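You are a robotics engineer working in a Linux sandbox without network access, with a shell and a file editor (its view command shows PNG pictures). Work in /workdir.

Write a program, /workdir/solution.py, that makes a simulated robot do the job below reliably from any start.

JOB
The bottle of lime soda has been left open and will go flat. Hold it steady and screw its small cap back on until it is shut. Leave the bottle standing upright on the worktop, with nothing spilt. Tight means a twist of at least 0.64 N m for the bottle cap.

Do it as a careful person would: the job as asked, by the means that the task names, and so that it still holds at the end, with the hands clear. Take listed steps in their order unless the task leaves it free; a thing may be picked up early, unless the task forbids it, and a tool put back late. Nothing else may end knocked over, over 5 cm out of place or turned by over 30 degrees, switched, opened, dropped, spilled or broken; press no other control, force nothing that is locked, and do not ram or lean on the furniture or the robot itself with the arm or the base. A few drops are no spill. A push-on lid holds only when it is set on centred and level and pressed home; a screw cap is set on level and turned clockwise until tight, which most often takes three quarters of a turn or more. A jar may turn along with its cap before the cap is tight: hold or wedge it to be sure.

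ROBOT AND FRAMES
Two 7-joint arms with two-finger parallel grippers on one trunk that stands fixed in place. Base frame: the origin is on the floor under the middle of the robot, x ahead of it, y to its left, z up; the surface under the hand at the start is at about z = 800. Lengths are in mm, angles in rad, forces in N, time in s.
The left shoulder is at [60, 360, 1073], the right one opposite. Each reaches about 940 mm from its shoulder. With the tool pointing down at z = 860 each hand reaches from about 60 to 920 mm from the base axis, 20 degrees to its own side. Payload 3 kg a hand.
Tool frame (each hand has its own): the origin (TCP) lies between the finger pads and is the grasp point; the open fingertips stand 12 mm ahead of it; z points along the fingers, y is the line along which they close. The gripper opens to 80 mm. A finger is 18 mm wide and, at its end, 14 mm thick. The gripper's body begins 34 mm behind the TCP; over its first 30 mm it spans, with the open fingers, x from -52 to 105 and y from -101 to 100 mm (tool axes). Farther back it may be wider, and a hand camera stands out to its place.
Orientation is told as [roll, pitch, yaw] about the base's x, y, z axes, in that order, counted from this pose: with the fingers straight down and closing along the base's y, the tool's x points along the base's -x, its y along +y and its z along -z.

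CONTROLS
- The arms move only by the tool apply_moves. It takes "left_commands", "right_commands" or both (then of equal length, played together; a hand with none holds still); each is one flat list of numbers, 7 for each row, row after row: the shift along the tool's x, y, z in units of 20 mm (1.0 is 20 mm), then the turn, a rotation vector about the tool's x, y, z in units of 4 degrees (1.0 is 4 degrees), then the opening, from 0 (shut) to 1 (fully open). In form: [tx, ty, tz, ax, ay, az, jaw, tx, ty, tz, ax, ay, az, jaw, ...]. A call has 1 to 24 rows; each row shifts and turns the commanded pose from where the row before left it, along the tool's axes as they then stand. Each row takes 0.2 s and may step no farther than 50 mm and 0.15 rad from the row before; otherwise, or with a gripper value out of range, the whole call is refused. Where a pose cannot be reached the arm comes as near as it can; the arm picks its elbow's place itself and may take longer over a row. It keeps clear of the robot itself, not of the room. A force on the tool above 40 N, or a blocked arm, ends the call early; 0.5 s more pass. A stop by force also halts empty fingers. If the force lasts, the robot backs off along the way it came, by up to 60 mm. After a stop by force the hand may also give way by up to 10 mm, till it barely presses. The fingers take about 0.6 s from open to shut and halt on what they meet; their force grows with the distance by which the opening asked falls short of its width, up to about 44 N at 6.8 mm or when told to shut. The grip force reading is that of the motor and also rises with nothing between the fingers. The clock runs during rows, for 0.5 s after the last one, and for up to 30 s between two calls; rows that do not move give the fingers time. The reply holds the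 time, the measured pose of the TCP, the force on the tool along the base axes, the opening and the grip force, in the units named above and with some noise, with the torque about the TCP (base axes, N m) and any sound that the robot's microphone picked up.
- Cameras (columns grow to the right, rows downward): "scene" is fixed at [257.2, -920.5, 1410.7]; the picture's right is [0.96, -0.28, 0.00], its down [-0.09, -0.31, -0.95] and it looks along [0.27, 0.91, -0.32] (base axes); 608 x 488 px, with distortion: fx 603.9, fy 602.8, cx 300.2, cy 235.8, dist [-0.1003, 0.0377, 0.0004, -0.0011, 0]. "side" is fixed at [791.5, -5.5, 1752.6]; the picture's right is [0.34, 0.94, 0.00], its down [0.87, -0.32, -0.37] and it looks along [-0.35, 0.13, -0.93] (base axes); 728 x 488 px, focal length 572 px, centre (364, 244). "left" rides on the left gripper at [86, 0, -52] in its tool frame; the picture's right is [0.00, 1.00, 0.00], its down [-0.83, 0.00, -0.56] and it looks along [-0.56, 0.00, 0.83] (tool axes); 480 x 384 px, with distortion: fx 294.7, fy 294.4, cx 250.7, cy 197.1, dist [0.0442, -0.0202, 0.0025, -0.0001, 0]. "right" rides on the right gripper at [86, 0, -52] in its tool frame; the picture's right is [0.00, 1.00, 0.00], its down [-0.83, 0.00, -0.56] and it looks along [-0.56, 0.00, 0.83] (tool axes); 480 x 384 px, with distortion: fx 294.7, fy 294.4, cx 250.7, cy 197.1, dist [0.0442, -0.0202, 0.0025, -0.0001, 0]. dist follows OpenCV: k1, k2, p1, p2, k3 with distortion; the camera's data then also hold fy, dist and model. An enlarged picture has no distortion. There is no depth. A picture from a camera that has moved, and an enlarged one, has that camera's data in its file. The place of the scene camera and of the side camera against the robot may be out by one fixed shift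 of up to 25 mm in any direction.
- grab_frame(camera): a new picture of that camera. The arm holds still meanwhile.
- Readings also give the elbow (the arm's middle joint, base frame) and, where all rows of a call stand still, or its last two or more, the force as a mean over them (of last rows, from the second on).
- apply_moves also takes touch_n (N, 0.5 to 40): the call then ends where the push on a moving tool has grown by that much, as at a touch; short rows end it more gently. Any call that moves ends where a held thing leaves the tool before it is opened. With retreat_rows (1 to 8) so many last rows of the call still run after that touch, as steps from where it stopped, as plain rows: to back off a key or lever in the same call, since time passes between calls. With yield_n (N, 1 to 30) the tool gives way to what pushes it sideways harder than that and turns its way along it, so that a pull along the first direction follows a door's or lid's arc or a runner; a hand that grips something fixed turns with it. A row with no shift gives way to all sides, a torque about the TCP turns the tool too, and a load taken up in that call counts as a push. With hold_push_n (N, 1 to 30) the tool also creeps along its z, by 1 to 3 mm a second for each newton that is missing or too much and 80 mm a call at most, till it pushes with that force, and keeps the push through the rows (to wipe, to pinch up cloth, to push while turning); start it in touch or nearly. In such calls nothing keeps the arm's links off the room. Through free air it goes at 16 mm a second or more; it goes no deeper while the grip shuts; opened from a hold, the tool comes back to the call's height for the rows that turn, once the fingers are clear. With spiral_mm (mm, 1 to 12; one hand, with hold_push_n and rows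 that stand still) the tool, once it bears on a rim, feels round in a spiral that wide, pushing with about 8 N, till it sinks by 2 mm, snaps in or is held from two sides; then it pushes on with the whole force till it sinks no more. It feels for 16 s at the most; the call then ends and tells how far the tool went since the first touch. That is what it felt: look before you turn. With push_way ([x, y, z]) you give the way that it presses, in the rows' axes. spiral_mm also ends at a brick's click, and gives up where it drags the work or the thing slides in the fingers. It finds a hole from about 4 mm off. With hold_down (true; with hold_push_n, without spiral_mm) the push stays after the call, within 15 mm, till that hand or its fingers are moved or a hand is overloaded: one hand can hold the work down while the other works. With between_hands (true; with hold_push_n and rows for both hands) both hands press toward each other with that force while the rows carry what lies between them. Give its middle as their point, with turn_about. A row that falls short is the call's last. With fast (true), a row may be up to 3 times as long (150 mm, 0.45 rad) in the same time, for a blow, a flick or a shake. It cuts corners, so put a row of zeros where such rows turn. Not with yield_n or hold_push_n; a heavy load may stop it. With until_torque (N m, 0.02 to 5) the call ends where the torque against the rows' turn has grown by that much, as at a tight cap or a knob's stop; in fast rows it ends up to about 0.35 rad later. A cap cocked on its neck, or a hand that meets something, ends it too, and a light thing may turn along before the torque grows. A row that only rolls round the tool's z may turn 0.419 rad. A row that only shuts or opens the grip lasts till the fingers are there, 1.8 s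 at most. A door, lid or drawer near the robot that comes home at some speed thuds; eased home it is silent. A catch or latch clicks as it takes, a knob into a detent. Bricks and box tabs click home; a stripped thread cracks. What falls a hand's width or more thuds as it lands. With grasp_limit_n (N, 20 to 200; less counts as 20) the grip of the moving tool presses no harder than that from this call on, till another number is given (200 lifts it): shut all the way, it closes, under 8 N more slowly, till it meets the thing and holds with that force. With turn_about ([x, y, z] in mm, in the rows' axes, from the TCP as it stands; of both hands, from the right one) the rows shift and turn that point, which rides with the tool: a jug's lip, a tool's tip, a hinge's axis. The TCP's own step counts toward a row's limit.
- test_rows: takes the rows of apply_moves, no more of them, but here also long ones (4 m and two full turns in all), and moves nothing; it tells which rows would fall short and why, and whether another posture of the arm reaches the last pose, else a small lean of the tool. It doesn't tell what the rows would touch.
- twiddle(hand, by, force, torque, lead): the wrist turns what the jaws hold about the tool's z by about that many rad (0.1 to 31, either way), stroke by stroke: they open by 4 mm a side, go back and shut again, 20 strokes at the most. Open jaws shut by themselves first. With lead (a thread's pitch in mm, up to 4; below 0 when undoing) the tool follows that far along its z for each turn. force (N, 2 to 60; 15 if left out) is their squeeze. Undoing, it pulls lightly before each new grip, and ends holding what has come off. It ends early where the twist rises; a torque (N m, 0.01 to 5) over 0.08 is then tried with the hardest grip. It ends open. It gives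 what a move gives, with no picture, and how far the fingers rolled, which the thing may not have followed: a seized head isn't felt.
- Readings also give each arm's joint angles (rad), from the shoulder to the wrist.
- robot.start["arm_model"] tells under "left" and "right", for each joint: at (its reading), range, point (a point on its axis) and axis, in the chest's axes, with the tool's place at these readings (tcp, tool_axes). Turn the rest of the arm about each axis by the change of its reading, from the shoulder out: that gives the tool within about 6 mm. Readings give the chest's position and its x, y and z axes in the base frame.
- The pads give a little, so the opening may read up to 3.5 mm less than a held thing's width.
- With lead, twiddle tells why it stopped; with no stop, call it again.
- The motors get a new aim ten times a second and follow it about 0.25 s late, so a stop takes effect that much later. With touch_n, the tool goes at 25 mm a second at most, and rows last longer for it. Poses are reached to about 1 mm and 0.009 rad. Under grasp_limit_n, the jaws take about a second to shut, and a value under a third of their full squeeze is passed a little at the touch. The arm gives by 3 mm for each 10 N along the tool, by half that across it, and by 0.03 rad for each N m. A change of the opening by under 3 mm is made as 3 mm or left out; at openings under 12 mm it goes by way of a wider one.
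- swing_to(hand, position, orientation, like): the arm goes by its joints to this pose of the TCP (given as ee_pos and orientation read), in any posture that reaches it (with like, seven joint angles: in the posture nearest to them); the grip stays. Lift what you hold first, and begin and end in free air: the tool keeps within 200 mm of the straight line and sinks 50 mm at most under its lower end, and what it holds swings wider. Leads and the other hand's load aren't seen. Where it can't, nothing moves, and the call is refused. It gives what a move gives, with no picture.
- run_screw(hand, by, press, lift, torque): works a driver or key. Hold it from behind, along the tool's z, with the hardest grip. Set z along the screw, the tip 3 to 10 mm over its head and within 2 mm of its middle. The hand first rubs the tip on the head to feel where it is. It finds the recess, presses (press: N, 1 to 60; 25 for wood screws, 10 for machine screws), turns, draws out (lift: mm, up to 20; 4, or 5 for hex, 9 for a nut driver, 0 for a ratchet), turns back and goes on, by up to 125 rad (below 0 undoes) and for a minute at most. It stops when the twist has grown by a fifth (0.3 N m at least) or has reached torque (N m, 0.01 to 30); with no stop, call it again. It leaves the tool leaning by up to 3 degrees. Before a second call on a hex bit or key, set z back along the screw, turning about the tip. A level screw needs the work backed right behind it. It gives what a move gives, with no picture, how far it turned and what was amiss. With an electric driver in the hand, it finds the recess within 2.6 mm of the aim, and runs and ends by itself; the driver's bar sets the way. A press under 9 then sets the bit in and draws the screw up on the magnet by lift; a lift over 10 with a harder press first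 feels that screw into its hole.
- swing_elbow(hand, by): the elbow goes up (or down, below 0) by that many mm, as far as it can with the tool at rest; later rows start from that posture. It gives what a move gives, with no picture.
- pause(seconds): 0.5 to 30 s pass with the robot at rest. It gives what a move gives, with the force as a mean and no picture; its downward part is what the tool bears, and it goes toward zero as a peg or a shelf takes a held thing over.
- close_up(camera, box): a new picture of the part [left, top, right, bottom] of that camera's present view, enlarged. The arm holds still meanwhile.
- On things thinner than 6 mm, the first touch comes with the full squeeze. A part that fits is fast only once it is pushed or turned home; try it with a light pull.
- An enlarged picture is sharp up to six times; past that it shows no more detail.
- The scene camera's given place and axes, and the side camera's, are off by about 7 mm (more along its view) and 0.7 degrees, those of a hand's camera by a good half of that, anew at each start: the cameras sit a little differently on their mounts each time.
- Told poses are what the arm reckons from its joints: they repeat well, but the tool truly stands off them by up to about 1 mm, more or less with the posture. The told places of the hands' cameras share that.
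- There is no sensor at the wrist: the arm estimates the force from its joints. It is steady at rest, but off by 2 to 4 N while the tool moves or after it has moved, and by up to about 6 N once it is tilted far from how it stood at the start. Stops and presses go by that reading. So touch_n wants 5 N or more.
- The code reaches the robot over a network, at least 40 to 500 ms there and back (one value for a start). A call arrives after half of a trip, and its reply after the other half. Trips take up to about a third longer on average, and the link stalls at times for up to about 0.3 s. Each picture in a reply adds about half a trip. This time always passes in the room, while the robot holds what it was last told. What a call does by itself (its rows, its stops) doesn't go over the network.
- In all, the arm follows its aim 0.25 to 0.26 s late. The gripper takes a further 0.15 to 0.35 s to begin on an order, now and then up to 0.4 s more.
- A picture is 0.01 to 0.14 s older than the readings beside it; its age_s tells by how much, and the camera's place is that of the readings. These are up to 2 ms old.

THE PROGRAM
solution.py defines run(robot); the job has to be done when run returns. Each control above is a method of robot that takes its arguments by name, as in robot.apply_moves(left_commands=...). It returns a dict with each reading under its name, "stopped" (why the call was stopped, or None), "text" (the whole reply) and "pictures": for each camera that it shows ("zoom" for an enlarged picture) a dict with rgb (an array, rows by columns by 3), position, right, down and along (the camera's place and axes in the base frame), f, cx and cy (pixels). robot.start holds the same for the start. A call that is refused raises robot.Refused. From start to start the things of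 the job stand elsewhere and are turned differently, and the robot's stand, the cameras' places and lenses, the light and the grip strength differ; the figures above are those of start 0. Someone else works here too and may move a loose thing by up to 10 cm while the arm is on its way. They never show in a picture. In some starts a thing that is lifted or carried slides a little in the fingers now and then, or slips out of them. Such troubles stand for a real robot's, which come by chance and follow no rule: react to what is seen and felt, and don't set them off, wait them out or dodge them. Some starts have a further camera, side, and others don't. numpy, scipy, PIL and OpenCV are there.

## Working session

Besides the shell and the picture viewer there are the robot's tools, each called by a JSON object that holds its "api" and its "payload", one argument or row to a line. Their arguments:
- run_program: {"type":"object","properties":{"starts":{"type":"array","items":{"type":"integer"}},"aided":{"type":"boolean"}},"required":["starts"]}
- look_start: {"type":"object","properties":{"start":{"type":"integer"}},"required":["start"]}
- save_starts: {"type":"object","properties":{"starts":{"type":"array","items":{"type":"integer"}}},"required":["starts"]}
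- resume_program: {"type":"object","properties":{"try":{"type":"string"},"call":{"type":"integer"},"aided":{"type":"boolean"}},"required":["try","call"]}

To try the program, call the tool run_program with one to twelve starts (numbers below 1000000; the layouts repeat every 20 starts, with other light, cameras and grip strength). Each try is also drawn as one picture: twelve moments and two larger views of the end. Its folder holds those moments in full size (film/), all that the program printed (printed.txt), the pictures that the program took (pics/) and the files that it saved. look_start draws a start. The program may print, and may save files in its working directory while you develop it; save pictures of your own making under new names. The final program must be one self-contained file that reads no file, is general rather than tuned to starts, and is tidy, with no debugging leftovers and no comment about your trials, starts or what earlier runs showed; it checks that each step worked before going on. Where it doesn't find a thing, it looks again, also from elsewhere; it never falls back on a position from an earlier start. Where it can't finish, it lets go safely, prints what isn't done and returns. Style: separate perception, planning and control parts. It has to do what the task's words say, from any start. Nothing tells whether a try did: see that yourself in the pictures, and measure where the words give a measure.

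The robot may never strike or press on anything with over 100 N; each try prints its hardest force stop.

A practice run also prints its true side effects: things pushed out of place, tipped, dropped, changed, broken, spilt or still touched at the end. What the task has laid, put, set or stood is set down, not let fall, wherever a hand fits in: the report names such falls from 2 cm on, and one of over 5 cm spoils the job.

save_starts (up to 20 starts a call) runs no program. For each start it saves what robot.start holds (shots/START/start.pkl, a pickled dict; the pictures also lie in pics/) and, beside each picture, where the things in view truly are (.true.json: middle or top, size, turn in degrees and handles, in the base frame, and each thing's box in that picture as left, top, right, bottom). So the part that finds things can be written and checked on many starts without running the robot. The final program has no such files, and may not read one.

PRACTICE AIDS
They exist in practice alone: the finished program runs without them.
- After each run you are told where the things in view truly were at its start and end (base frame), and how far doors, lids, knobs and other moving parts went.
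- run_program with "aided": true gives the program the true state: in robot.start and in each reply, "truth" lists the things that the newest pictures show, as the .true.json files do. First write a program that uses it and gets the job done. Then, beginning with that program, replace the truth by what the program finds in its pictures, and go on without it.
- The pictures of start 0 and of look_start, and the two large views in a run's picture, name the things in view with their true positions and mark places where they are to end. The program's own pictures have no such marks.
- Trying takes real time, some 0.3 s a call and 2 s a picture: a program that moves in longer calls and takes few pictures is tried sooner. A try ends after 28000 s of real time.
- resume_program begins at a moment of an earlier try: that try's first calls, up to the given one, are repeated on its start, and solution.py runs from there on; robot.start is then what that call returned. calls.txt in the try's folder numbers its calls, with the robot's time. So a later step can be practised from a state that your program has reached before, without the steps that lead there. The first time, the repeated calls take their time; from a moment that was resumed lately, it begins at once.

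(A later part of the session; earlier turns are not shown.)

```bash
cd /workdir; ls; wc -l src/*; cat src/10_head* src/15_dims* src/20_geom* src/30_view*
```

```text
dev
pics
runs
shots
solution.py
src
start0
   15 src/10_head.py
   18 src/15_dims.py
   44 src/20_geom.py
  180 src/30_view.py
  252 src/40_things.py
  253 src/50_plan.py
  163 src/60_control.py
  302 src/70_job.py
 1227 total
"""Screws the cap back onto an open soda bottle with two arms.

One hand holds the bottle from the side, and first brings it within the other arm's reach if need be.
The other hand picks the cap up from above, sets it on the neck and turns it until the twist shows it tight.
The parts of this file: dimensions, geometry, perception, planning, control, and the job's steps.
Lengths are in mm, angles in rad, forces in N and torques in N m; places are in the base frame.
"""
from dataclasses import dataclass

import cv2
import numpy as np
from scipy import ndimage
from scipy.optimize import least_squares
from scipy.spatial.transform import Rotation

# ------------------------------------------------------------------ dimensions

WORKTOP = 800.0                 # its rough height; each thing's own height is taken from the pictures
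HANDS = ("left", "right")

# The bottle, with heights counted from its foot. The ring is the white one that stays on the neck.
BOTTLE_RADIUS, BOTTLE_HEIGHT = 32.0, 214.0
LABEL_RADIUS = 32.3
LABEL_BANDS = ((80.0, 94.4), (136.1, 141.3))
RING_OUTER, RING_INNER, RING_LOW, RING_TOP = 15.2, 13.1, 194.3, 197.8

# The cap, with heights counted from its open edge. Its top edge is rounded, so its outline is a little lower.
CAP_RADIUS, CAP_HEIGHT = 15.9, 16.0
CAP_CROWN_RADIUS, CAP_CROWN_HEIGHT = 15.6, 14.5
CAP_BELOW = 14.4                # its open edge, from the TCP of a hand whose fingertips just clear the worktop
CAP_SEATED, CAP_SHUT = 207.0, 202.0     # its open edge over the bottle's foot: just set on, and screwed down
THREAD_LEAD = 2.9
TIGHT = 0.64
# ------------------------------------------------------------------ geometry

UP = np.array([0.0, 0.0, 1.0])
FINGERS_DOWN = np.diag([-1.0, 1.0, -1.0])


def unit(v):
    return v / np.linalg.norm(v, axis=-1, keepdims=True)


def turn(axis, angle):
    """The matrix of a turn about a unit axis."""
    x, y, z = axis
    k = np.array([[0.0, -z, y], [z, 0.0, -x], [-y, x, 0.0]])
    return np.eye(3) + np.sin(angle) * k + (1.0 - np.cos(angle)) * k @ k


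def bearing(v):
    return float(np.arctan2(v[1], v[0]))


def way(heading):
    return np.array([np.cos(heading), np.sin(heading), 0.0])


def at_height(place, z):
    return np.array([place[0], place[1], z], float)


def apart(a, b):
    """The distance between places, seen from above."""
    return np.linalg.norm(np.asarray(a)[..., :2] - np.asarray(b)[..., :2], axis=-1)


def from_above(heading, lean=0.0):
    """Tool axes with the fingers down, or leaning forward, and the camera looking toward the heading."""
    return turn(UP, heading) @ turn([0.0, 1.0, 0.0], -lean) @ FINGERS_DOWN


def from_side(heading):
    """Tool axes with the fingers level toward the heading and the camera on top."""
    return np.column_stack([UP, np.cross(way(heading), UP), way(heading)])


# ------------------------------------------------------------------ perception: pictures and outlines

WHITE, PURPLE = 0, 1


def told_pose(picture):
    """A camera's told place, and its right, down and along as rows."""
    axes = Rotation.from_matrix([picture["right"], picture["down"], picture["along"]]).as_matrix()
    return np.array(picture["position"], float), axes


class Mount:
    """The tool's pose in its camera's told axes, and the shift and turn by which the camera truly sits off."""

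    def __init__(self, picture, tcp, tool):
        position, axes = told_pose(picture)
        self.tcp, self.tool = axes @ (tcp - position), axes @ tool
        self.error, self.support = np.zeros(6), 0.0


class View:
    """A picture from a hand's camera, with the poses of the camera and of the tool."""

    def __init__(self, picture, mount):
        self.rgb = np.asarray(picture["rgb"], np.float32)
        position, axes = told_pose(picture)
        self.tcp, self.tool = position + mount.tcp @ axes, axes.T @ mount.tool
        self.position = position + mount.error[:3] @ axes
        self.axes = Rotation.from_rotvec(mount.error[3:]).as_matrix() @ axes
        self.focal = np.array([picture["f"], picture.get("fy", picture["f"])], float)
        self.centre = np.array([picture["cx"], picture["cy"]], float)
        self.dist = np.asarray(picture.get("dist", np.zeros(5)), float)
        self.size = np.array(self.rgb.shape[1::-1])
        red, green, blue = cv2.split(cv2.GaussianBlur(self.rgb, (0, 0), 1.0))
        self.channels = np.stack([self.rgb.min(axis=2),
                                  400.0 * (np.minimum(red, blue) - green) / (red + green + blue + 40.0)])

    def project(self, points):
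        """Columns and rows of points; those behind the camera fall far outside the picture."""
        local = (np.asarray(points, float) - self.position) @ self.axes.T
        depth = np.maximum(local[..., 2], 1e-3)
        x, y = np.clip(local[..., 0] / depth, -9, 9), np.clip(local[..., 1] / depth, -9, 9)
        k1, k2, p1, p2, k3 = self.dist
        r2 = np.minimum(x * x + y * y, 1.5)
        radial = 1.0 + k1 * r2 + k2 * r2 ** 2 + k3 * r2 ** 3
        bent = np.stack([x * radial + 2 * p1 * x * y + p2 * (r2 + 2 * x * x),
                         y * radial + 2 * p2 * x * y + p1 * (r2 + 2 * y * y)], axis=-1)
        return np.where(local[..., 2:] > 1.0, bent * self.focal + self.centre, -1e4)

    def on_level(self, pixel, z):
        """Where the ray through a pixel meets the height z, or None."""
        flat = (np.asarray(pixel, float) - self.centre) / self.focal
        x, y = cv2.undistortPoints(flat.reshape(1, 1, 2), np.eye(3), self.dist)[0, 0]
        ray = np.array([x, y, 1.0]) @ self.axes
        reach = (z - self.position[2]) / ray[2] if abs(ray[2]) > 0.05 else -1.0
        return self.position + reach * ray if reach > 0 else None

    def shows(self, pixels, border=3):
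        return np.all((pixels >= border) & (pixels < self.size - border), axis=-1)

    def pixels_per_mm(self, point):
        return self.focal[0] / max((point - self.position) @ self.axes[2], 1.0)


@dataclass
class Outline:
    """Points on a thing's edges, the edges' directions, points on their stronger side, and the channel to use."""
    points: np.ndarray
    tangents: np.ndarray
    inner: np.ndarray
    channel: np.ndarray

    @staticmethod
    def join(*parts):
        return Outline(*(np.concatenate([getattr(part, name) for part in parts])
                         for name in ("points", "tangents", "inner", "channel")))

    def placed(self, origin, axes=np.eye(3)):
        return Outline(self.points @ axes.T + origin, self.tangents @ axes.T,
                       self.inner @ axes.T + origin, self.channel)

    def seen_in(self, view):
        """The points' pixels and the unit normals toward the stronger side."""
        pixels = view.project(self.points)
        along = view.project(self.points + 0.1 * self.tangents) - pixels
        normals = along[:, ::-1] * [1.0, -1.0] / (np.linalg.norm(along, axis=1, keepdims=True) + 1e-9)
        side = np.sum(normals * (view.project(self.inner) - pixels), axis=1)
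        return pixels, normals * np.where(side < 0, -1.0, 1.0)[:, None]


def line_edge(start, end, inward, count, channel=WHITE):
    points = np.linspace(start, end, count)
    tangent = unit(np.subtract(end, start, dtype=float))
    return Outline(points, np.tile(tangent, (count, 1)), points + inward, np.full(count, channel))


def arc_edge(radius, z, angles, inward, channel=WHITE):
    """Part of a circle about the z axis; inward is the step (outward, up) to the stronger side."""
    out = np.column_stack([np.cos(angles), np.sin(angles), np.zeros(len(angles))])
    points = radius * out + z * UP
    return Outline(points, np.cross(UP, out), points + inward[0] * out + inward[1] * UP,
                   np.full(len(angles), channel))


def flank_edges(radius, low, high, eye, count, channel=WHITE):
    """The two sides of a cylinder about the z axis, as seen from the eye."""
    half = np.arccos(min(radius / max(np.hypot(eye[0], eye[1]), 1e-6), 1.0))
    outs = [way(bearing(eye) + side * half) for side in (-1, 1)]
    return Outline.join(*(line_edge(radius * out + low * UP, radius * out + high * UP, -out, count, channel)
                          for out in outs))


@dataclass
class Fit:
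    """A fitted shape's values, and the share of its edge points that the picture bears out."""
    values: np.ndarray
    support: float


def sample(layers, channel, pixels):
    index = np.broadcast_to(channel.reshape((-1,) + (1,) * (pixels.ndim - 2)), pixels.shape[:-1])
    return ndimage.map_coordinates(layers, [index, pixels[..., 1], pixels[..., 0]], order=1, mode="nearest")


def slope_across(view, channel, pixels, normals, blur):
    """How fast each point's channel rises along its normal, at an array of pixels for each point."""
    layers = ndimage.gaussian_filter(view.channels, (0, blur, blur))
    step = normals[:, None, :]
    rise = sample(layers, channel, pixels + step) - sample(layers, channel, pixels - step)
    return rise * view.shows(pixels)


def best_overlay(view, outline, reach):
    """The outline's pixels, shifted by up to reach mm and scaled a little so as to lie best on the edges."""
    pixels, normals = outline.seen_in(view)
    reach = reach * view.pixels_per_mm(outline.points.mean(axis=0))
    stride = max(reach / 20.0, 1.0)
    steps = np.arange(-reach, reach + 0.1, stride)
    shifts = np.stack(np.meshgrid(steps, steps), axis=-1).reshape(-1, 1, 2)
    middle = pixels.mean(axis=0)
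    trials = np.concatenate([middle + scale * (pixels - middle) + shifts for scale in np.linspace(0.91, 1.09, 7)])
    slope = slope_across(view, outline.channel, trials.transpose(1, 0, 2), normals, max(stride, 1.2))
    return trials[np.argmax(np.tanh(slope / 15.0).sum(axis=0))]


def nearest_edges(view, channel, pixels, normals, reach):
    """For each point, the distance along its normal to the clearest edge within reach, and that edge's slope."""
    steps = np.arange(-reach, reach + 0.01, 0.25)
    slope = slope_across(view, channel, pixels[:, None] + steps[:, None] * normals[:, None], normals, 1.0)
    peak = np.zeros(slope.shape, bool)
    peak[:, 1:-1] = (slope[:, 1:-1] >= slope[:, :-2]) & (slope[:, 1:-1] > slope[:, 2:])
    best = np.argmax(slope * peak * np.exp(-0.5 * (steps / reach) ** 2), axis=1)
    return steps[best], (slope * peak)[np.arange(len(best)), best]


def fit_outline(view, shape, guess, spread, reach):
    """Fits shape(values), an Outline, to the edges in a view.

    The values start at guess and are held to it as far as spread says; the outline may lie off by reach mm.
    """
    guess, spread = np.asarray(guess, float), np.asarray(spread, float)
    outline = shape(guess)
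    pixels, normals = best_overlay(view, outline, reach), outline.seen_in(view)[1]
    values = guess
    for search, softness in ((6.0, 50.0), (6.0, 1.5), (4.0, 1.0), (2.5, 0.7)):
        offset, slope = nearest_edges(view, outline.channel, pixels, normals, search)
        edges = pixels + offset[:, None] * normals
        weights = np.sqrt(np.clip(slope / 20.0, 0.0, 1.0))

        def cost(trial):
            miss = np.sum((view.project(shape(trial).points) - edges) * normals, axis=1)
            return np.concatenate([weights * softness * np.arctan(miss / softness), (trial - guess) / spread])

        values = least_squares(cost, values, x_scale=spread, max_nfev=15).x
        pixels, normals = shape(values).seen_in(view)
    slack = max(1.5, 0.45 * view.pixels_per_mm(outline.points.mean(axis=0)))
    borne_out = (np.abs(np.sum((pixels - edges) * normals, axis=1)) < slack) & (slope > 4.0)
    return Fit(values, float(borne_out.mean()))
```

```bash
cd /workdir; cat src/40_things*
```

```text
# ------------------------------------------------------------------ perception: the things

def finger_outline(width):
    """The edges of the white plates on the fingers at that opening, in the tool frame."""
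    front, tip, heel = 9.0, 10.4, -5.2
    inner, outer, step, knee = width / 2 + np.array([9.1, 14.0, 7.7, 15.4])
    return Outline.join(*(edge for s in (-1.0, 1.0) for edge in (
        line_edge([front, s * inner, heel + 2], [front, s * inner, tip - 1.5], [0, s, 0], 14),
        line_edge([front, s * outer, heel + 2], [front, s * outer, tip - 3], [0, -s, 0], 10),
        line_edge([front, s * (inner + 1.2), tip], [front, s * (outer - 2), tip], [0, 0, -1], 6),
        line_edge([front - 2, s * step, heel], [3 - front, s * step, heel], [0, s, 0], 12),
        line_edge([front, s * (knee + 1), heel - 1.5], [front, s * (knee + 4.7), heel - 7], [0, -s, 0], 8))))


def cap_outline(eye):
    """The silhouette of a cap whose open edge is centred on the origin; eye is the camera in that frame."""
    half = np.arccos(min(CAP_RADIUS / max(np.hypot(eye[0], eye[1]), 1e-6), 1.0))
    near = bearing(eye) + np.linspace(-1, 1, 24) * (half - 0.15)
    far = bearing(eye) + np.pi + np.linspace(-1, 1, 28) * (np.pi - half - 0.1)
    return Outline.join(arc_edge(CAP_RADIUS, 0.0, near, (-1.0, 0.5)),
                        arc_edge(CAP_CROWN_RADIUS, CAP_CROWN_HEIGHT, far, (-1.0, -0.5)),
                        flank_edges(CAP_RADIUS, 3.0, 12.0, eye, 6))


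def ring_outline(eye, whole):
    """The edges of the neck's ring, seen from above; unless whole, only the half that a cap over it leaves."""
    near = bearing(eye) + np.linspace(-1.3, 1.3, 24)
    parts = [arc_edge(RING_OUTER, RING_LOW, near, (-1.0, 0.5)), arc_edge(RING_INNER, RING_TOP, near, (1.0, 0.0))]
    if whole:
        parts.append(arc_edge(RING_OUTER, RING_TOP, bearing(eye) + np.linspace(1.6, 2 * np.pi - 1.6, 28), (-1, -0.5)))
    return Outline.join(*parts)


def label_outline(eye):
    """The edges of the label's purple bands and of its white middle, for a bottle whose foot is at the origin."""
    near = bearing(eye) + np.linspace(-1.1, 1.1, 13)
    parts = [flank_edges(LABEL_RADIUS, LABEL_BANDS[0][1] + 4, LABEL_BANDS[1][0] - 4, eye, 10),
             flank_edges(LABEL_RADIUS, LABEL_BANDS[0][0] + 3, LABEL_BANDS[0][1] - 3, eye, 4, PURPLE)]
    for low, high in LABEL_BANDS:
        parts += [arc_edge(LABEL_RADIUS, low, near, (0.0, 1.0), PURPLE),
                  arc_edge(LABEL_RADIUS, high, near, (0.0, -1.0), PURPLE)]
    return Outline.join(*parts)


def fit_mount_error(view, width):
    """The shift and turn by which a camera sits off from the view's pose, judged by the open fingers in it."""
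    fingers = finger_outline(width)

    def shape(error):
        spin = Rotation.from_rotvec(error[3:] @ view.axes).as_matrix()
        return fingers.placed(view.position + spin @ (view.tcp - view.position - error[:3] @ view.axes), spin @ view.tool)

    return fit_outline(view, shape, np.zeros(6), [3.0, 3.0, 4.0, 0.008, 0.008, 0.012], 12.0)


def fit_upright(view, outline, place, rise, reach):
    """Fits the place of an upright round thing, given as outline(eye); its height may be off by about rise."""
    return fit_outline(view, lambda at: outline(view.position - at).placed(at), place, [reach, reach, rise], reach)


def fit_leaning(view, outline, place, pivot, rise, lean, reach):
    """Fits a round thing's place and its lean (a turn about x and y) about the point at the height pivot."""
    def shape(values):
        axes = Rotation.from_rotvec([values[3], values[4], 0.0]).as_matrix()
        origin = values[:3] + pivot * (UP - axes[:, 2])
        return outline((view.position - origin) @ axes).placed(origin, axes)

    return fit_outline(view, shape, [*place, 0.0, 0.0], [reach, reach, rise, lean, lean], reach)


def fit_neck(view, foot):
    return fit_upright(view, lambda eye: ring_outline(eye, False), foot, 0.02, 6.0)


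def fit_capped_neck(view, foot):
    """Fits x and y of the neck, and the height of the cap's open edge over the bottle's foot."""
    def shape(values):
        neck = np.array([values[0], values[1], foot[2]])
        edge = neck + values[2] * UP
        ring = arc_edge(RING_OUTER, RING_LOW, bearing(view.position - neck) + np.linspace(-1.2, 1.2, 30), (-1.0, 0.5))
        return Outline.join(ring.placed(neck), cap_outline(view.position - edge).placed(edge))

    fits = [fit_outline(view, shape, [foot[0], foot[1], height], [6.0, 6.0, 2.0], 8.0)
            for height in (CAP_SHUT, CAP_SEATED)]
    return max(fits, key=lambda fit: fit.support)


@dataclass
class HeldCap:
    """Where the middle of a held cap's open edge lies in the tool frame, and its tilt about the line of the grip."""
    x: float = 0.0
    y: float = 0.0
    z: float = CAP_BELOW
    tilt: float = 0.0

    def edge(self, tcp, axes):
        return tcp + axes @ [self.x, self.y, self.z]

    def axes(self, axes):
        return axes @ turn([0.0, 1.0, 0.0], self.tilt) @ FINGERS_DOWN

    def pose_at(self, edge, heading):
        """The tool's pose that holds the cap level there."""
        axes = from_above(heading) @ turn([0.0, 1.0, 0.0], -self.tilt)
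        return edge - axes @ [self.x, self.y, self.z], axes


def fit_held_cap(view, held):
    def shape(values):
        cap = HeldCap(*values)
        edge, own = cap.edge(view.tcp, view.tool), cap.axes(view.tool)
        return cap_outline((view.position - edge) @ own).placed(edge, own)

    return fit_outline(view, shape, [held.x, held.y, held.z, held.tilt], [3.0, 1.0, 0.02, 0.001], 5.0)


def spot_bottle(view):
    """The foot of the place on the worktop that best explains the purple in a picture, or None."""
    purple = view.channels[PURPLE]
    rows, columns = np.nonzero(ndimage.binary_opening(purple > np.median(purple) + 25.0, np.ones((2, 2))))
    feet = []
    for index in np.linspace(0, len(rows) - 1, min(len(rows), 60)).astype(int):
        point = view.on_level((columns[index], rows[index]), WORKTOP + np.mean(LABEL_BANDS[0]))
        if point is not None:
            facing = bearing(point - view.position)
            feet += [at_height(point + LABEL_RADIUS * way(facing + side), WORKTOP) for side in (-0.8, 0.0, 0.8)]
    if not feet:
        return None
    feet = np.array(feet)
    toward = np.arctan2(*(view.position - feet)[:, 1::-1].T)[:, None] + np.linspace(-1.0, 1.0, 7)
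    wall = feet[:, None] + LABEL_RADIUS * np.stack([np.cos(toward), np.sin(toward), 0 * toward], axis=-1)

    def purple_at(z):
        pixels = view.project(wall + z * UP)
        values = sample(view.channels, np.full(len(feet), PURPLE), pixels) - np.median(purple)
        return np.mean(np.clip(values / 40.0, 0.0, 1.0) * view.shows(pixels), axis=1)

    lower, upper = (purple_at(np.mean(band)) for band in LABEL_BANDS)
    score = lower + 0.7 * upper - purple_at(np.mean(LABEL_BANDS) + 4.0) - purple_at(LABEL_BANDS[0][0] - 14.0)
    return feet[np.argmax(score)] if score.max() > 0.45 else None


def silhouette(view, points, grow=0):
    """A mask of the pixels within the points' convex hull."""
    mask = np.zeros(view.rgb.shape[:2], np.uint8)
    pixels = view.project(points)
    pixels = pixels[np.all(np.abs(pixels) < 5000, axis=1)].astype(np.int32)
    if len(pixels) > 2:
        cv2.fillConvexPoly(mask, cv2.convexHull(pixels), 1)
    return cv2.dilate(mask, np.ones((2 * grow + 1, 2 * grow + 1), np.uint8)) > 0


def cylinder_points(foot, radius, height):
    rim = arc_edge(radius, 0.0, np.linspace(0, 2 * np.pi, 24, endpoint=False), (0, 0)).points + foot
    return np.concatenate([rim, rim + height * UP])


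def bottle_mask(view, foot):
    return silhouette(view, np.concatenate([cylinder_points(foot, BOTTLE_RADIUS + 4, 165.0),
                                            cylinder_points(foot, RING_OUTER + 4, BOTTLE_HEIGHT)]), 5)


def finger_mask(view):
    """A mask of the pixels that the hand's own open fingers take up."""
    corners = np.array([[x, y, z] for x in (-12, 12) for y, z in ((37, 14), (57, 14), (37, -30), (80, -30))], float)
    return np.any([silhouette(view, corners * [1, s, 1] @ view.tool.T + view.tcp, 7) for s in (-1, 1)], axis=0)


def spot_caps(view, hidden):
    """Places on the worktop of white blobs that have about the cap's size, the likeliest first."""
    white = cv2.GaussianBlur(view.channels[WHITE], (0, 0), 1.0)
    ground = float(np.percentile(white, 35))
    found = []
    for threshold in (ground + 30.0, ground + 60.0, ground + 100.0):
        count, labels, stats, middles = cv2.connectedComponentsWithStats((white > threshold).astype(np.uint8))
        for index in np.flatnonzero(stats[1:, cv2.CC_STAT_AREA] >= 40) + 1:
            middle = view.on_level(middles[index], WORKTOP + CAP_HEIGHT / 2)
            if middle is None or np.linalg.norm(middle - view.position) > 1000.0:
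                continue
            place = at_height(middle, WORKTOP)
            expected, blob = silhouette(view, cylinder_points(place, CAP_RADIUS, CAP_HEIGHT)), labels == index
            overlap = np.sum(expected & blob) / np.sum(expected | blob)
            colour = view.rgb[blob].mean(axis=0)
            if overlap > 0.55 and colour.min() > 0.68 * colour.max() and hidden[blob].mean() < 0.6:
                found.append((overlap, place))
    places = []
    for _, place in sorted(found, key=lambda entry: -entry[0]):
        if all(apart(place, other) > CAP_RADIUS for other in places):
            places.append(place)
    return places


def busy_pixels(view, valid):
    """A mask of what is not bare worktop: brighter, coloured, or with fine edges as clear glass has."""
    soft = cv2.GaussianBlur(view.rgb, (0, 0), 1.5)
    shade = soft.mean(axis=2)
    ground = np.median(soft[valid & (shade <= np.percentile(shade[valid], 70))], axis=0)
    tone = np.log((soft + 0.5 * ground + 8.0) / (1.5 * ground + 8.0))
    unlike = (tone.mean(axis=2) > 0.75) | (np.ptp(tone, axis=2) > 0.35)
    grey = np.log(view.rgb.mean(axis=2) + 0.5 * ground.mean() + 5.0)
    detail = cv2.GaussianBlur(grey, (0, 0), 0.9) - cv2.GaussianBlur(grey, (0, 0), 1.8)
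    energy = np.sqrt(cv2.GaussianBlur(detail ** 2, (0, 0), 2.5))
    edgy = (energy > 2.1 * np.median(energy[valid & ~unlike])) & valid
    span = 2 * int(0.05 * view.focal[0]) + 1
    disc = cv2.getStructuringElement(cv2.MORPH_ELLIPSE, (span, span))
    padded = np.pad(edgy.astype(np.uint8), span)
    return unlike | (cv2.morphologyEx(padded, cv2.MORPH_CLOSE, disc)[span:-span, span:-span] > 0)


class WorktopMap:
    """Where the worktop is bare and where something stands on it, the bottle and the cap aside."""
    CELL = 5.0
    CORNER = np.array([300.0, -700.0])
    SHAPE = (180, 280)

    def __init__(self, views, bottle, cap):
        cells = np.stack(np.indices(self.SHAPE), axis=-1) * self.CELL + self.CORNER
        cells = np.concatenate([cells, np.full(self.SHAPE + (1,), WORKTOP)], axis=-1)
        seen, busy = np.zeros(self.SHAPE), np.zeros(self.SHAPE)
        for view in views:
            valid = ~finger_mask(view) & ~bottle_mask(view, bottle)
            pixels = view.project(cells)
            column, row = np.moveaxis(np.clip(np.round(pixels), 0, view.size - 1).astype(int), -1, 0)
            usable = view.shows(pixels, 8) & valid[row, column]
            seen += usable
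            busy += usable & busy_pixels(view, valid)[row, column]
        taken = ndimage.binary_opening(busy > 0.55 * seen)
        if cap is not None:
            taken &= apart(cells, cap) > 45.0
        bare = ~taken & ((seen > 0) | (apart(cells, bottle) < 130.0))
        labels, _ = ndimage.label(ndimage.binary_opening(bare, iterations=2))
        bare = labels == np.argmax(np.bincount(labels[labels > 0], minlength=2))
        hull = np.zeros(self.SHAPE, np.uint8)
        cv2.fillConvexPoly(hull, cv2.convexHull(np.argwhere(bare & (seen > 0))[:, ::-1].astype(np.int32)), 1)
        behind_edge = np.maximum.accumulate(hull, axis=0) > 0
        things = taken & ndimage.binary_erosion(behind_edge, iterations=5, border_value=1)
        self._room = ndimage.distance_transform_edt(bare & behind_edge) * self.CELL
        self._gap = ndimage.distance_transform_edt(~things) * self.CELL

    def _read(self, table, places):
        index = (np.asarray(places, float)[..., :2] - self.CORNER) / self.CELL
        return ndimage.map_coordinates(table, np.moveaxis(np.atleast_2d(index), -1, 0), order=1, mode="nearest")

    def room(self, places):
        """The radius of bare worktop around each place."""
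        return self._read(self._room, places)

    def gap(self, places):
        """The distance from each place to the nearest thing on the worktop."""
        return self._read(self._gap, places)
```

```bash
cd /workdir; cat src/50_plan* src/60_control*
```

```text
# ------------------------------------------------------------------ planning

TRAVEL_HEIGHT = WORKTOP + 420.0     # for the TCP; clear of all that stands on the worktop
THING_HEIGHT = 100.0                # taken for every thing on the map
HOLD_HEIGHT, CARRY_HEIGHT = 88.0, 138.0     # where the bottle is gripped: below the turning hand, or above things
BOTTLE_AHEAD = 3.0                  # of the TCP, so that the bottle clears the palm
SIDE_STANDOFF = 160.0               # where the approach to the bottle begins
NECK_HOVER = BOTTLE_HEIGHT + 50.0
SIDE_POSTURE = np.array([-0.66, 0.77, 0.91, 2.33, 2.43, 0.99, -0.27])
TOP_POSTURE = np.array([0.3, 0.4, 0.0, 1.5, 0.0, 1.25, 0.0])
HAND_BALLS = np.array([[0, y, -67, 33] for y in (-70, -35, 0, 35, 70)]
                      + [[0, s * y, z, 14] for s in (-1, 1) for y, z in ((47, 0), (54, -22))]
                      + [[0, 0, -120, 46], [0, 0, -190, 56], [86, 0, -52, 26], [48, 0, -75, 22]], float)


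class ArmModel:
    """An arm's joints as the robot tells them: where they put the tool, and which posture reaches a pose."""

    def __init__(self, start, name):
        model = start["arm_model"][name]
        chest, frame = np.array(start["chest position"]), np.array(start["chest axes"])
        self.rest = np.array(model["at"])
        self.low, self.high = np.array(model["range"]).T
        self.low[3] = 0.7           # a straighter elbow gains no reach and controls badly
        self.points = np.array(model["point"]) @ frame + chest
        self.directions = unit(np.array(model["axis"]) @ frame)
        self.tcp = np.array(model["tcp"]) @ frame + chest
        self.axes = Rotation.from_matrix((np.array(model["tool_axes"]) @ frame).T).as_matrix()
        self.shoulder = self.points[0]
        self.side = np.sign(self.shoulder[1])
        self.roll_sense = np.sign(self.directions[6] @ self.axes[:, 2])

    def forward(self, joints):
        """The TCP, the tool's axes, and a point on and the direction of each joint's axis."""
        rotation, shift, points, directions = np.eye(3), np.zeros(3), [], []
        for point, direction, angle in zip(self.points, self.directions, joints - self.rest):
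            points.append(rotation @ point + shift)
            directions.append(rotation @ direction)
            rotation = rotation @ turn(direction, angle)
            shift = points[-1] - rotation @ point
        return rotation @ self.tcp + shift, rotation @ self.axes, np.array(points), np.array(directions)

    def solve(self, place, axes, joints):
        """A posture near the given one that reaches the pose, or None."""
        for _ in range(40):
            tcp, now, points, directions = self.forward(joints)
            miss = np.concatenate([(place - tcp) / 300.0, Rotation.from_matrix(axes @ now.T).as_rotvec()])
            if np.linalg.norm(miss) < 2e-3:
                return joints
            jacobian = np.vstack([np.cross(directions, tcp - points).T / 300.0, directions.T])
            step = jacobian.T @ np.linalg.solve(jacobian @ jacobian.T + 1e-3 * np.eye(6), miss)
            joints = np.clip(joints + step * min(1.0, 0.5 / np.abs(step).max()), self.low + 0.08, self.high - 0.08)
        return None

    def follow(self, poses, kind):
        """The postures along poses, the first of the same kind as the given posture; None if one is out of reach."""
        swing = bearing(poses[0][0] - self.shoulder) - bearing(self.forward(kind)[0] - self.shoulder)
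        postures = [kind + np.eye(7)[0] * swing * self.directions[0][2]]
        for place, axes in poses:
            postures.append(self.solve(place, axes, postures[-1]))
            if postures[-1] is None:
                return None
        return postures[1:]

    def strain(self, joints):
        """A cost that grows as joints come near their limits."""
        return 60.0 * np.exp(-np.minimum(joints - self.low, self.high - joints) / 0.2).sum()

    def balls(self, joints):
        """Rows of centre and radius of balls that cover the hand, the wrist and the forearm."""
        tcp, axes, points, _ = self.forward(joints)
        forearm = np.column_stack([np.linspace(points[3], points[4], 5), [75, 62, 62, 68, 72]])
        return np.concatenate([hand_balls(tcp, axes), forearm])

    def roll_room(self, joints):
        """How far the wrist can still roll backward and forward about the tool's z."""
        room = (joints[6] - self.low[6], self.high[6] - joints[6])
        return room if self.roll_sense > 0 else room[::-1]


@dataclass
class Scene:
    """The bottle's foot, the middle of the cap's open edge (None once it is on the neck), and the map."""
    bottle: np.ndarray
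    cap: np.ndarray
    ground: WorktopMap


@dataclass
class Grasp:
    """The tool's heading and lean, the postures at the grasp and high over its approach, and its cost."""
    heading: float
    lean: float
    joints: np.ndarray
    entry: np.ndarray
    cost: float


def hand_balls(tcp, axes):
    return np.column_stack([HAND_BALLS[:, :3] @ axes.T + tcp, HAND_BALLS[:, 3]])


def bottle_balls(foot):
    return np.array([[*(foot + z * UP), r] for z, r in ((30, 35), (60, 35), (90, 35), (120, 35), (150, 35), (195, 24))])


def clearance(balls, others):
    between = np.linalg.norm(balls[:, None, :3] - others[None, :, :3], axis=-1)
    return np.min(between - balls[:, None, 3] - others[None, :, 3])


def crowding(balls, ground):
    """A cost for how far the balls reach into the space of the things on the map."""
    above = np.maximum(balls[:, 2] - WORKTOP - THING_HEIGHT, 0.0)
    radius = np.sqrt(np.maximum(balls[:, 3] ** 2 - above ** 2, 0.0))
    return 4.0 * np.max(np.maximum(radius + 30.0 - ground.gap(balls), 0.0) * (radius > 0))


def cheapest(options):
    return min((option for option in options if option is not None), key=lambda option: option.cost, default=None)


def side_pose(bottle, height, heading, back=0.0):
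    return bottle + height * UP - (back + BOTTLE_AHEAD) * way(heading), from_side(heading)


def top_pose(cap, heading, lean, back=0.0):
    axes = from_above(heading, lean)
    return cap + (CAP_BELOW + 6.0 * np.sin(lean)) * UP - back * axes[:, 2], axes


def raised(pose):
    return at_height(pose[0], TRAVEL_HEIGHT), pose[1]


def plan_side_grasps(arm, bottle, height, ground):
    """The ways to grip the bottle from the side at that height, the cheapest first."""
    grasps = []
    for slant in np.radians(np.arange(-20.0, 61.0, 10.0)):
        heading = bearing(bottle - arm.shoulder) - arm.side * slant
        poses = [side_pose(bottle, height, heading, back) for back in (0.0, SIDE_STANDOFF / 2, SIDE_STANDOFF)]
        postures = arm.follow(poses + [raised(poses[-1])], SIDE_POSTURE)
        if postures is not None:
            balls = np.concatenate([arm.balls(joints) for joints in postures[:-1]])
            if np.min(balls[:, 2] - balls[:, 3]) > WORKTOP + 20.0:
                cost = max(map(arm.strain, postures)) + crowding(balls, ground) + 20.0 * abs(slant - 0.3)
                grasps.append(Grasp(heading, 0.0, postures[0], postures[-1], cost))
    return sorted(grasps, key=lambda grasp: grasp.cost)


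def plan_top_grasp(arm, cap, lean, obstacles, ground):
    """The cheapest way to grip the cap with that lean and clear of the obstacles' balls, or None."""
    grasps = []
    for slant in np.radians(np.arange(-90.0, 91.0, 15.0) if lean == 0 else np.arange(-30.0, 31.0, 15.0)):
        heading = bearing(cap - arm.shoulder) + slant
        poses = [top_pose(cap, heading, lean, back) for back in (0.0, 60.0, 120.0, 190.0, 250.0)]
        balls = np.concatenate([hand_balls(*pose) for pose in poses])
        room = clearance(balls, obstacles)
        if room > 15.0:
            cost = 2.0 * max(50.0 - room, 0.0) + 0.5 * crowding(balls, ground) + 10.0 * abs(slant)
            grasps.append((cost, heading, poses))
    for cost, heading, poses in sorted(grasps, key=lambda grasp: grasp[0])[:3]:
        postures = arm.follow(poses, TOP_POSTURE)
        if postures is not None and clearance(arm.balls(postures[0]), obstacles) > 15.0:
            return Grasp(heading, lean, postures[0], postures[-1], cost + arm.strain(postures[-1]) / 2)
    return None


@dataclass
class Capping:
    """How one hand holds the bottle and the other picks up the cap (None if that is on the neck)."""
    hold: Grasp
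    pick: Grasp
    cost: float


def plan_capping(holder, turner, bottle, scene):
    """How to cap the bottle if it stood at that place, or None."""
    over = turner.follow([(bottle + NECK_HOVER * UP, from_above(bearing(bottle - turner.shoulder)))], TOP_POSTURE)
    if over is None:
        return None
    plans = []
    for hold in plan_side_grasps(holder, bottle, HOLD_HEIGHT, scene.ground)[:4]:
        balls, cost = holder.balls(hold.joints), hold.cost + turner.strain(over[0])
        if scene.cap is None:
            return Capping(hold, None, cost)
        pick = plan_top_grasp(turner, scene.cap, 0.0, np.concatenate([balls, bottle_balls(bottle)]), scene.ground)
        if pick is not None:
            plans.append(Capping(hold, pick, cost + pick.cost))
    return cheapest(plans)


@dataclass
class Carry:
    """Which arm carries the bottle, how it grips it, and the places and headings that it goes through."""
    arm: ArmModel
    grasp: Grasp
    stations: list
    cost: float


def bottle_route(start, end, scene):
    """The middle place of the best way for the bottle, straight or with one bend, and that way's cost."""
    offsets = np.arange(-160.0, 161.0, 20.0)
    bends = (start + end) / 2 + np.stack(np.meshgrid(offsets, offsets, [0.0]), axis=-1).reshape(-1, 3)
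    ways = np.concatenate([np.linspace(start, bends, 12), np.linspace(bends, end, 12)])
    room = scene.ground.room(ways)
    if scene.cap is not None:
        room = np.minimum(room, apart(ways, scene.cap) - CAP_RADIUS)
    wanted = np.minimum(BOTTLE_RADIUS + 30.0, room[0] + 0.3 * apart(ways, start))
    costs = 0.3 * (apart(start, bends) + apart(bends, end)) + 8.0 * np.max(np.maximum(wanted - room, 0.0), axis=0)
    costs += 0.02 * apart(bends, (start + end) / 2)
    return bends[np.argmin(costs)], costs.min()


def plan_carry(arm, grasps, end, scene):
    """How an arm that has these ways to grip the bottle brings it to the end place, or None."""
    arrivals = plan_side_grasps(arm, end, CARRY_HEIGHT, scene.ground) if grasps else []
    if not arrivals:
        return None
    grasp, arrival = grasps[0], arrivals[0]
    bend, cost = bottle_route(scene.bottle, end, scene)
    stations = [(bend, (grasp.heading + arrival.heading) / 2), (end, arrival.heading)]
    postures = arm.follow([side_pose(place, CARRY_HEIGHT, heading) for place, heading in stations], grasp.joints)
    if postures is None:
        return None
    cost += grasp.cost + 0.5 * arrival.cost + crowding(arm.balls(postures[0]), scene.ground)
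    return Carry(arm, grasp, stations, cost)


def plan_new_place(holder, turner, scene):
    """The carry to the place where the bottle is best capped, at the cost of both; None if there is no such place."""
    places = np.stack(np.meshgrid(np.arange(450.0, 900.0, 20.0), np.arange(-400.0, 401.0, 20.0), [WORKTOP]), axis=-1)
    places = places.reshape(-1, 3)
    rough = (0.3 * apart(places, scene.bottle) + 3.0 * np.maximum(BOTTLE_RADIUS + 50.0 - scene.ground.room(places), 0)
             + 2.0 * np.maximum(apart(places, turner.shoulder) - 700.0, 0.0)
             + 1.0 * np.maximum(apart(places, holder.shoulder) - 760.0, 0.0))
    if scene.cap is not None:
        rough += 2.0 * np.maximum(150.0 - holder.side * (places[:, 1] - scene.cap[1]), 0.0)
    rough[scene.ground.room(places) < BOTTLE_RADIUS + 18.0] = np.inf
    grasps = {arm: plan_side_grasps(arm, scene.bottle, CARRY_HEIGHT, scene.ground) for arm in (holder, turner)}
    carries = []
    for attempt in range(12):
        if len(carries) >= 4 or not np.isfinite(rough.min()):
            break
        place = places[np.argmin(rough)]
        rough[apart(places, place) < 45.0] = np.inf
        capping = plan_capping(holder, turner, place, scene)
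        carry = capping and cheapest(plan_carry(arm, grasps[arm], place, scene) for arm in grasps)
        if carry:
            carry.cost += capping.cost
            carries.append(carry)
    return cheapest(carries)
# ------------------------------------------------------------------ control

class Setback(Exception):
    """A step did not work out; the hands stand back and the job is taken up afresh."""


class Hand:
    """One arm with its gripper and its camera. Both hands share the newest readings."""

    def __init__(self, robot, readings, name):
        self.robot, self.readings, self.name = robot, readings, name
        self.arm = ArmModel(readings, name)
        self.opening = 1.0
        self.mount = Mount(readings["pictures"][name], self.place, self.axes)
        self.last_view = View(readings["pictures"][name], self.mount)

    def reading(self, what):
        return np.array(self.readings[f"{self.name}_{what}"], float)

    @property
    def place(self):
        return self.reading("ee_pos")

    @property
    def axes(self):
        return Rotation.from_euler("xyz", self.reading("orientation")).as_matrix() @ FINGERS_DOWN

    @property
    def joints(self):
        return self.reading("joint angles")

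    @property
    def width(self):
        return float(self.reading("grip_width"))

    @property
    def twist(self):
        """The torque that works against a clockwise roll, with the arm's own bias in it."""
        return float(-self.reading("ft_torque") @ self.axes[:, 2])

    @property
    def is_level(self):
        return abs(self.axes[2, 2]) < 0.5

    def call(self, control, **arguments):
        try:
            reply = getattr(self.robot, control)(**arguments)
        except self.robot.Refused as refusal:
            raise Setback(f"{control} was refused: {refusal}") from None
        self.readings.update(reply)
        return reply

    def whole_view(self):
        """A view of all that the camera sees; the open fingers in it tell how the camera truly sits."""
        picture = self.call("grab_frame", camera=self.name)["pictures"][self.name]
        fit = fit_mount_error(View(picture, self.mount), self.width)
        if fit.support > max(self.mount.support + 0.05, 0.5):
            self.mount.error, self.mount.support = self.mount.error + fit.values, fit.support
        self.last_view = View(picture, self.mount)
        return self.last_view

    def part_view(self, box):
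        picture = self.call("close_up", camera=self.name, box=[float(side) for side in box])["pictures"]["zoom"]
        return View(picture, self.mount)

    def close_up(self, points):
        """An enlarged view that takes in the points."""
        view = self.last_view
        pixels = view.project((points - self.place) @ self.axes @ view.tool.T + view.tcp)
        low, high = pixels.min(axis=0), pixels.max(axis=0)
        half = view.size * np.clip(np.max((high - low + 8.0) / view.size), 1 / 6, 1.0) / 2
        middle = np.clip((low + high) / 2, half, view.size - half)
        return self.part_view([*(middle - half), *(middle + half)])

    def play(self, steps, **options):
        """Plays steps (a shift and a turn in the tool's axes each); gives the reason of a stop, or None."""
        rows = [[*(shift / 20.0), *(np.degrees(spin) / 4.0), self.opening] for shift, spin in steps]
        for first in range(0, len(rows), 24):
            commands = [float(value) for row in rows[first:first + 24] for value in row]
            stop = self.call("apply_moves", **{f"{self.name}_commands": commands}, **options)["stopped"]
            if stop:
                return stop
        return None

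    def steps_to(self, place, axes, stride):
        """Equal steps to a pose. A turn smaller than the wrist's own play is left out: it would only overshoot."""
        shift = (place - self.place) @ self.axes
        spin = Rotation.from_matrix(self.axes.T @ axes).as_rotvec()
        spin *= np.linalg.norm(spin) > 0.012
        count = max(1, int(np.ceil(max(np.linalg.norm(shift), 280.0 * np.linalg.norm(spin)) / stride)))
        return [(shift @ Rotation.from_rotvec(spin * index / count).as_matrix() / count, spin / count)
                for index in range(count)]

    def is_at(self, place, axes, within):
        angle = Rotation.from_matrix(self.axes.T @ axes).magnitude()
        return np.linalg.norm(place - self.place) < within and angle < max(0.015, 0.01 * within)

    def move(self, place, axes=None, stride=35.0, within=3.0):
        """Goes straight to a pose through free air."""
        axes = self.axes if axes is None else axes
        for _ in range(4):
            if self.is_at(place, axes, within):
                return
            stop = self.play(self.steps_to(place, axes, stride))
            if stop:
                raise Setback(f"the {self.name} hand was {stop}")
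            if not self.is_at(place, axes, 15.0):
                break
        if not self.is_at(place, axes, within + 3.0):
            raise Setback(f"the {self.name} hand fell short of its aim")

    def feel(self, place, axes=None, stride=3.0, force=6.0):
        """Goes gently toward a pose, and tells whether it met something on the way."""
        stop = self.play(self.steps_to(place, self.axes if axes is None else axes, stride), touch_n=force)
        if stop and "as much as was asked" not in stop:
            raise Setback(f"the {self.name} hand was {stop}")
        return bool(stop)

    def lower_onto(self, z):
        """Lowers what is held until it bears on something, at about the TCP's height z or above."""
        for _ in range(3):
            before = self.place[2]
            touched = self.feel(at_height(self.place, z - 3.0))
            if not touched or self.place[2] < z + 1.0 or self.place[2] > before - 1.0:
                return

    def rise(self):
        if self.place[2] < TRAVEL_HEIGHT - 40.0:
            self.move(at_height(self.place, TRAVEL_HEIGHT), within=10.0)

    def swing(self, place, axes, like):
        """Goes by its joints to a pose in free air, in a posture like the given one."""
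        orientation = Rotation.from_matrix(axes @ FINGERS_DOWN).as_euler("xyz")
        stop = self.call("swing_to", hand=self.name, position=place.tolist(), orientation=orientation.tolist(),
                         like=like.tolist())["stopped"]
        if stop:
            raise Setback(f"the {self.name} hand's swing was {stop}")

    def wait_at(self, x, y, heading=0.0):
        """Goes with the fingers down to a place high over the worktop; y and heading count toward its own side."""
        pose = np.array([x, self.arm.side * y, TRAVEL_HEIGHT]), from_above(self.arm.side * heading)
        if not self.is_at(*pose, 10.0):
            self.rise()
            self.swing(*pose, self.arm.follow([pose], TOP_POSTURE)[0])

    def grip(self, opening, force=200.0):
        """Opens or shuts the fingers, and waits for them."""
        self.opening = opening
        self.play([(np.zeros(3), np.zeros(3))], grasp_limit_n=force)
        self.play([(np.zeros(3), np.zeros(3))])

    def roll(self, angle, stride, centre=None, lead=0.0, **options):
        """Turns clockwise about the tool's z, or the upright through a centre, and sinks by the lead for each turn.

        Gives how far it turned, and the reason of a stop or None.
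        """
        axis = UP if centre is None else -UP @ self.axes
        offset = np.zeros(3) if centre is None else (centre - self.place) @ self.axes
        count = max(1, int(np.ceil(abs(angle) / stride)))
        part, before = angle / count, self.joints[6]
        shift = offset - turn(axis, part) @ offset + axis * lead * part / (2 * np.pi)
        stop = self.play([(shift, axis * part)] * count, **options)
        return (self.joints[6] - before) * self.arm.roll_sense, stop
```

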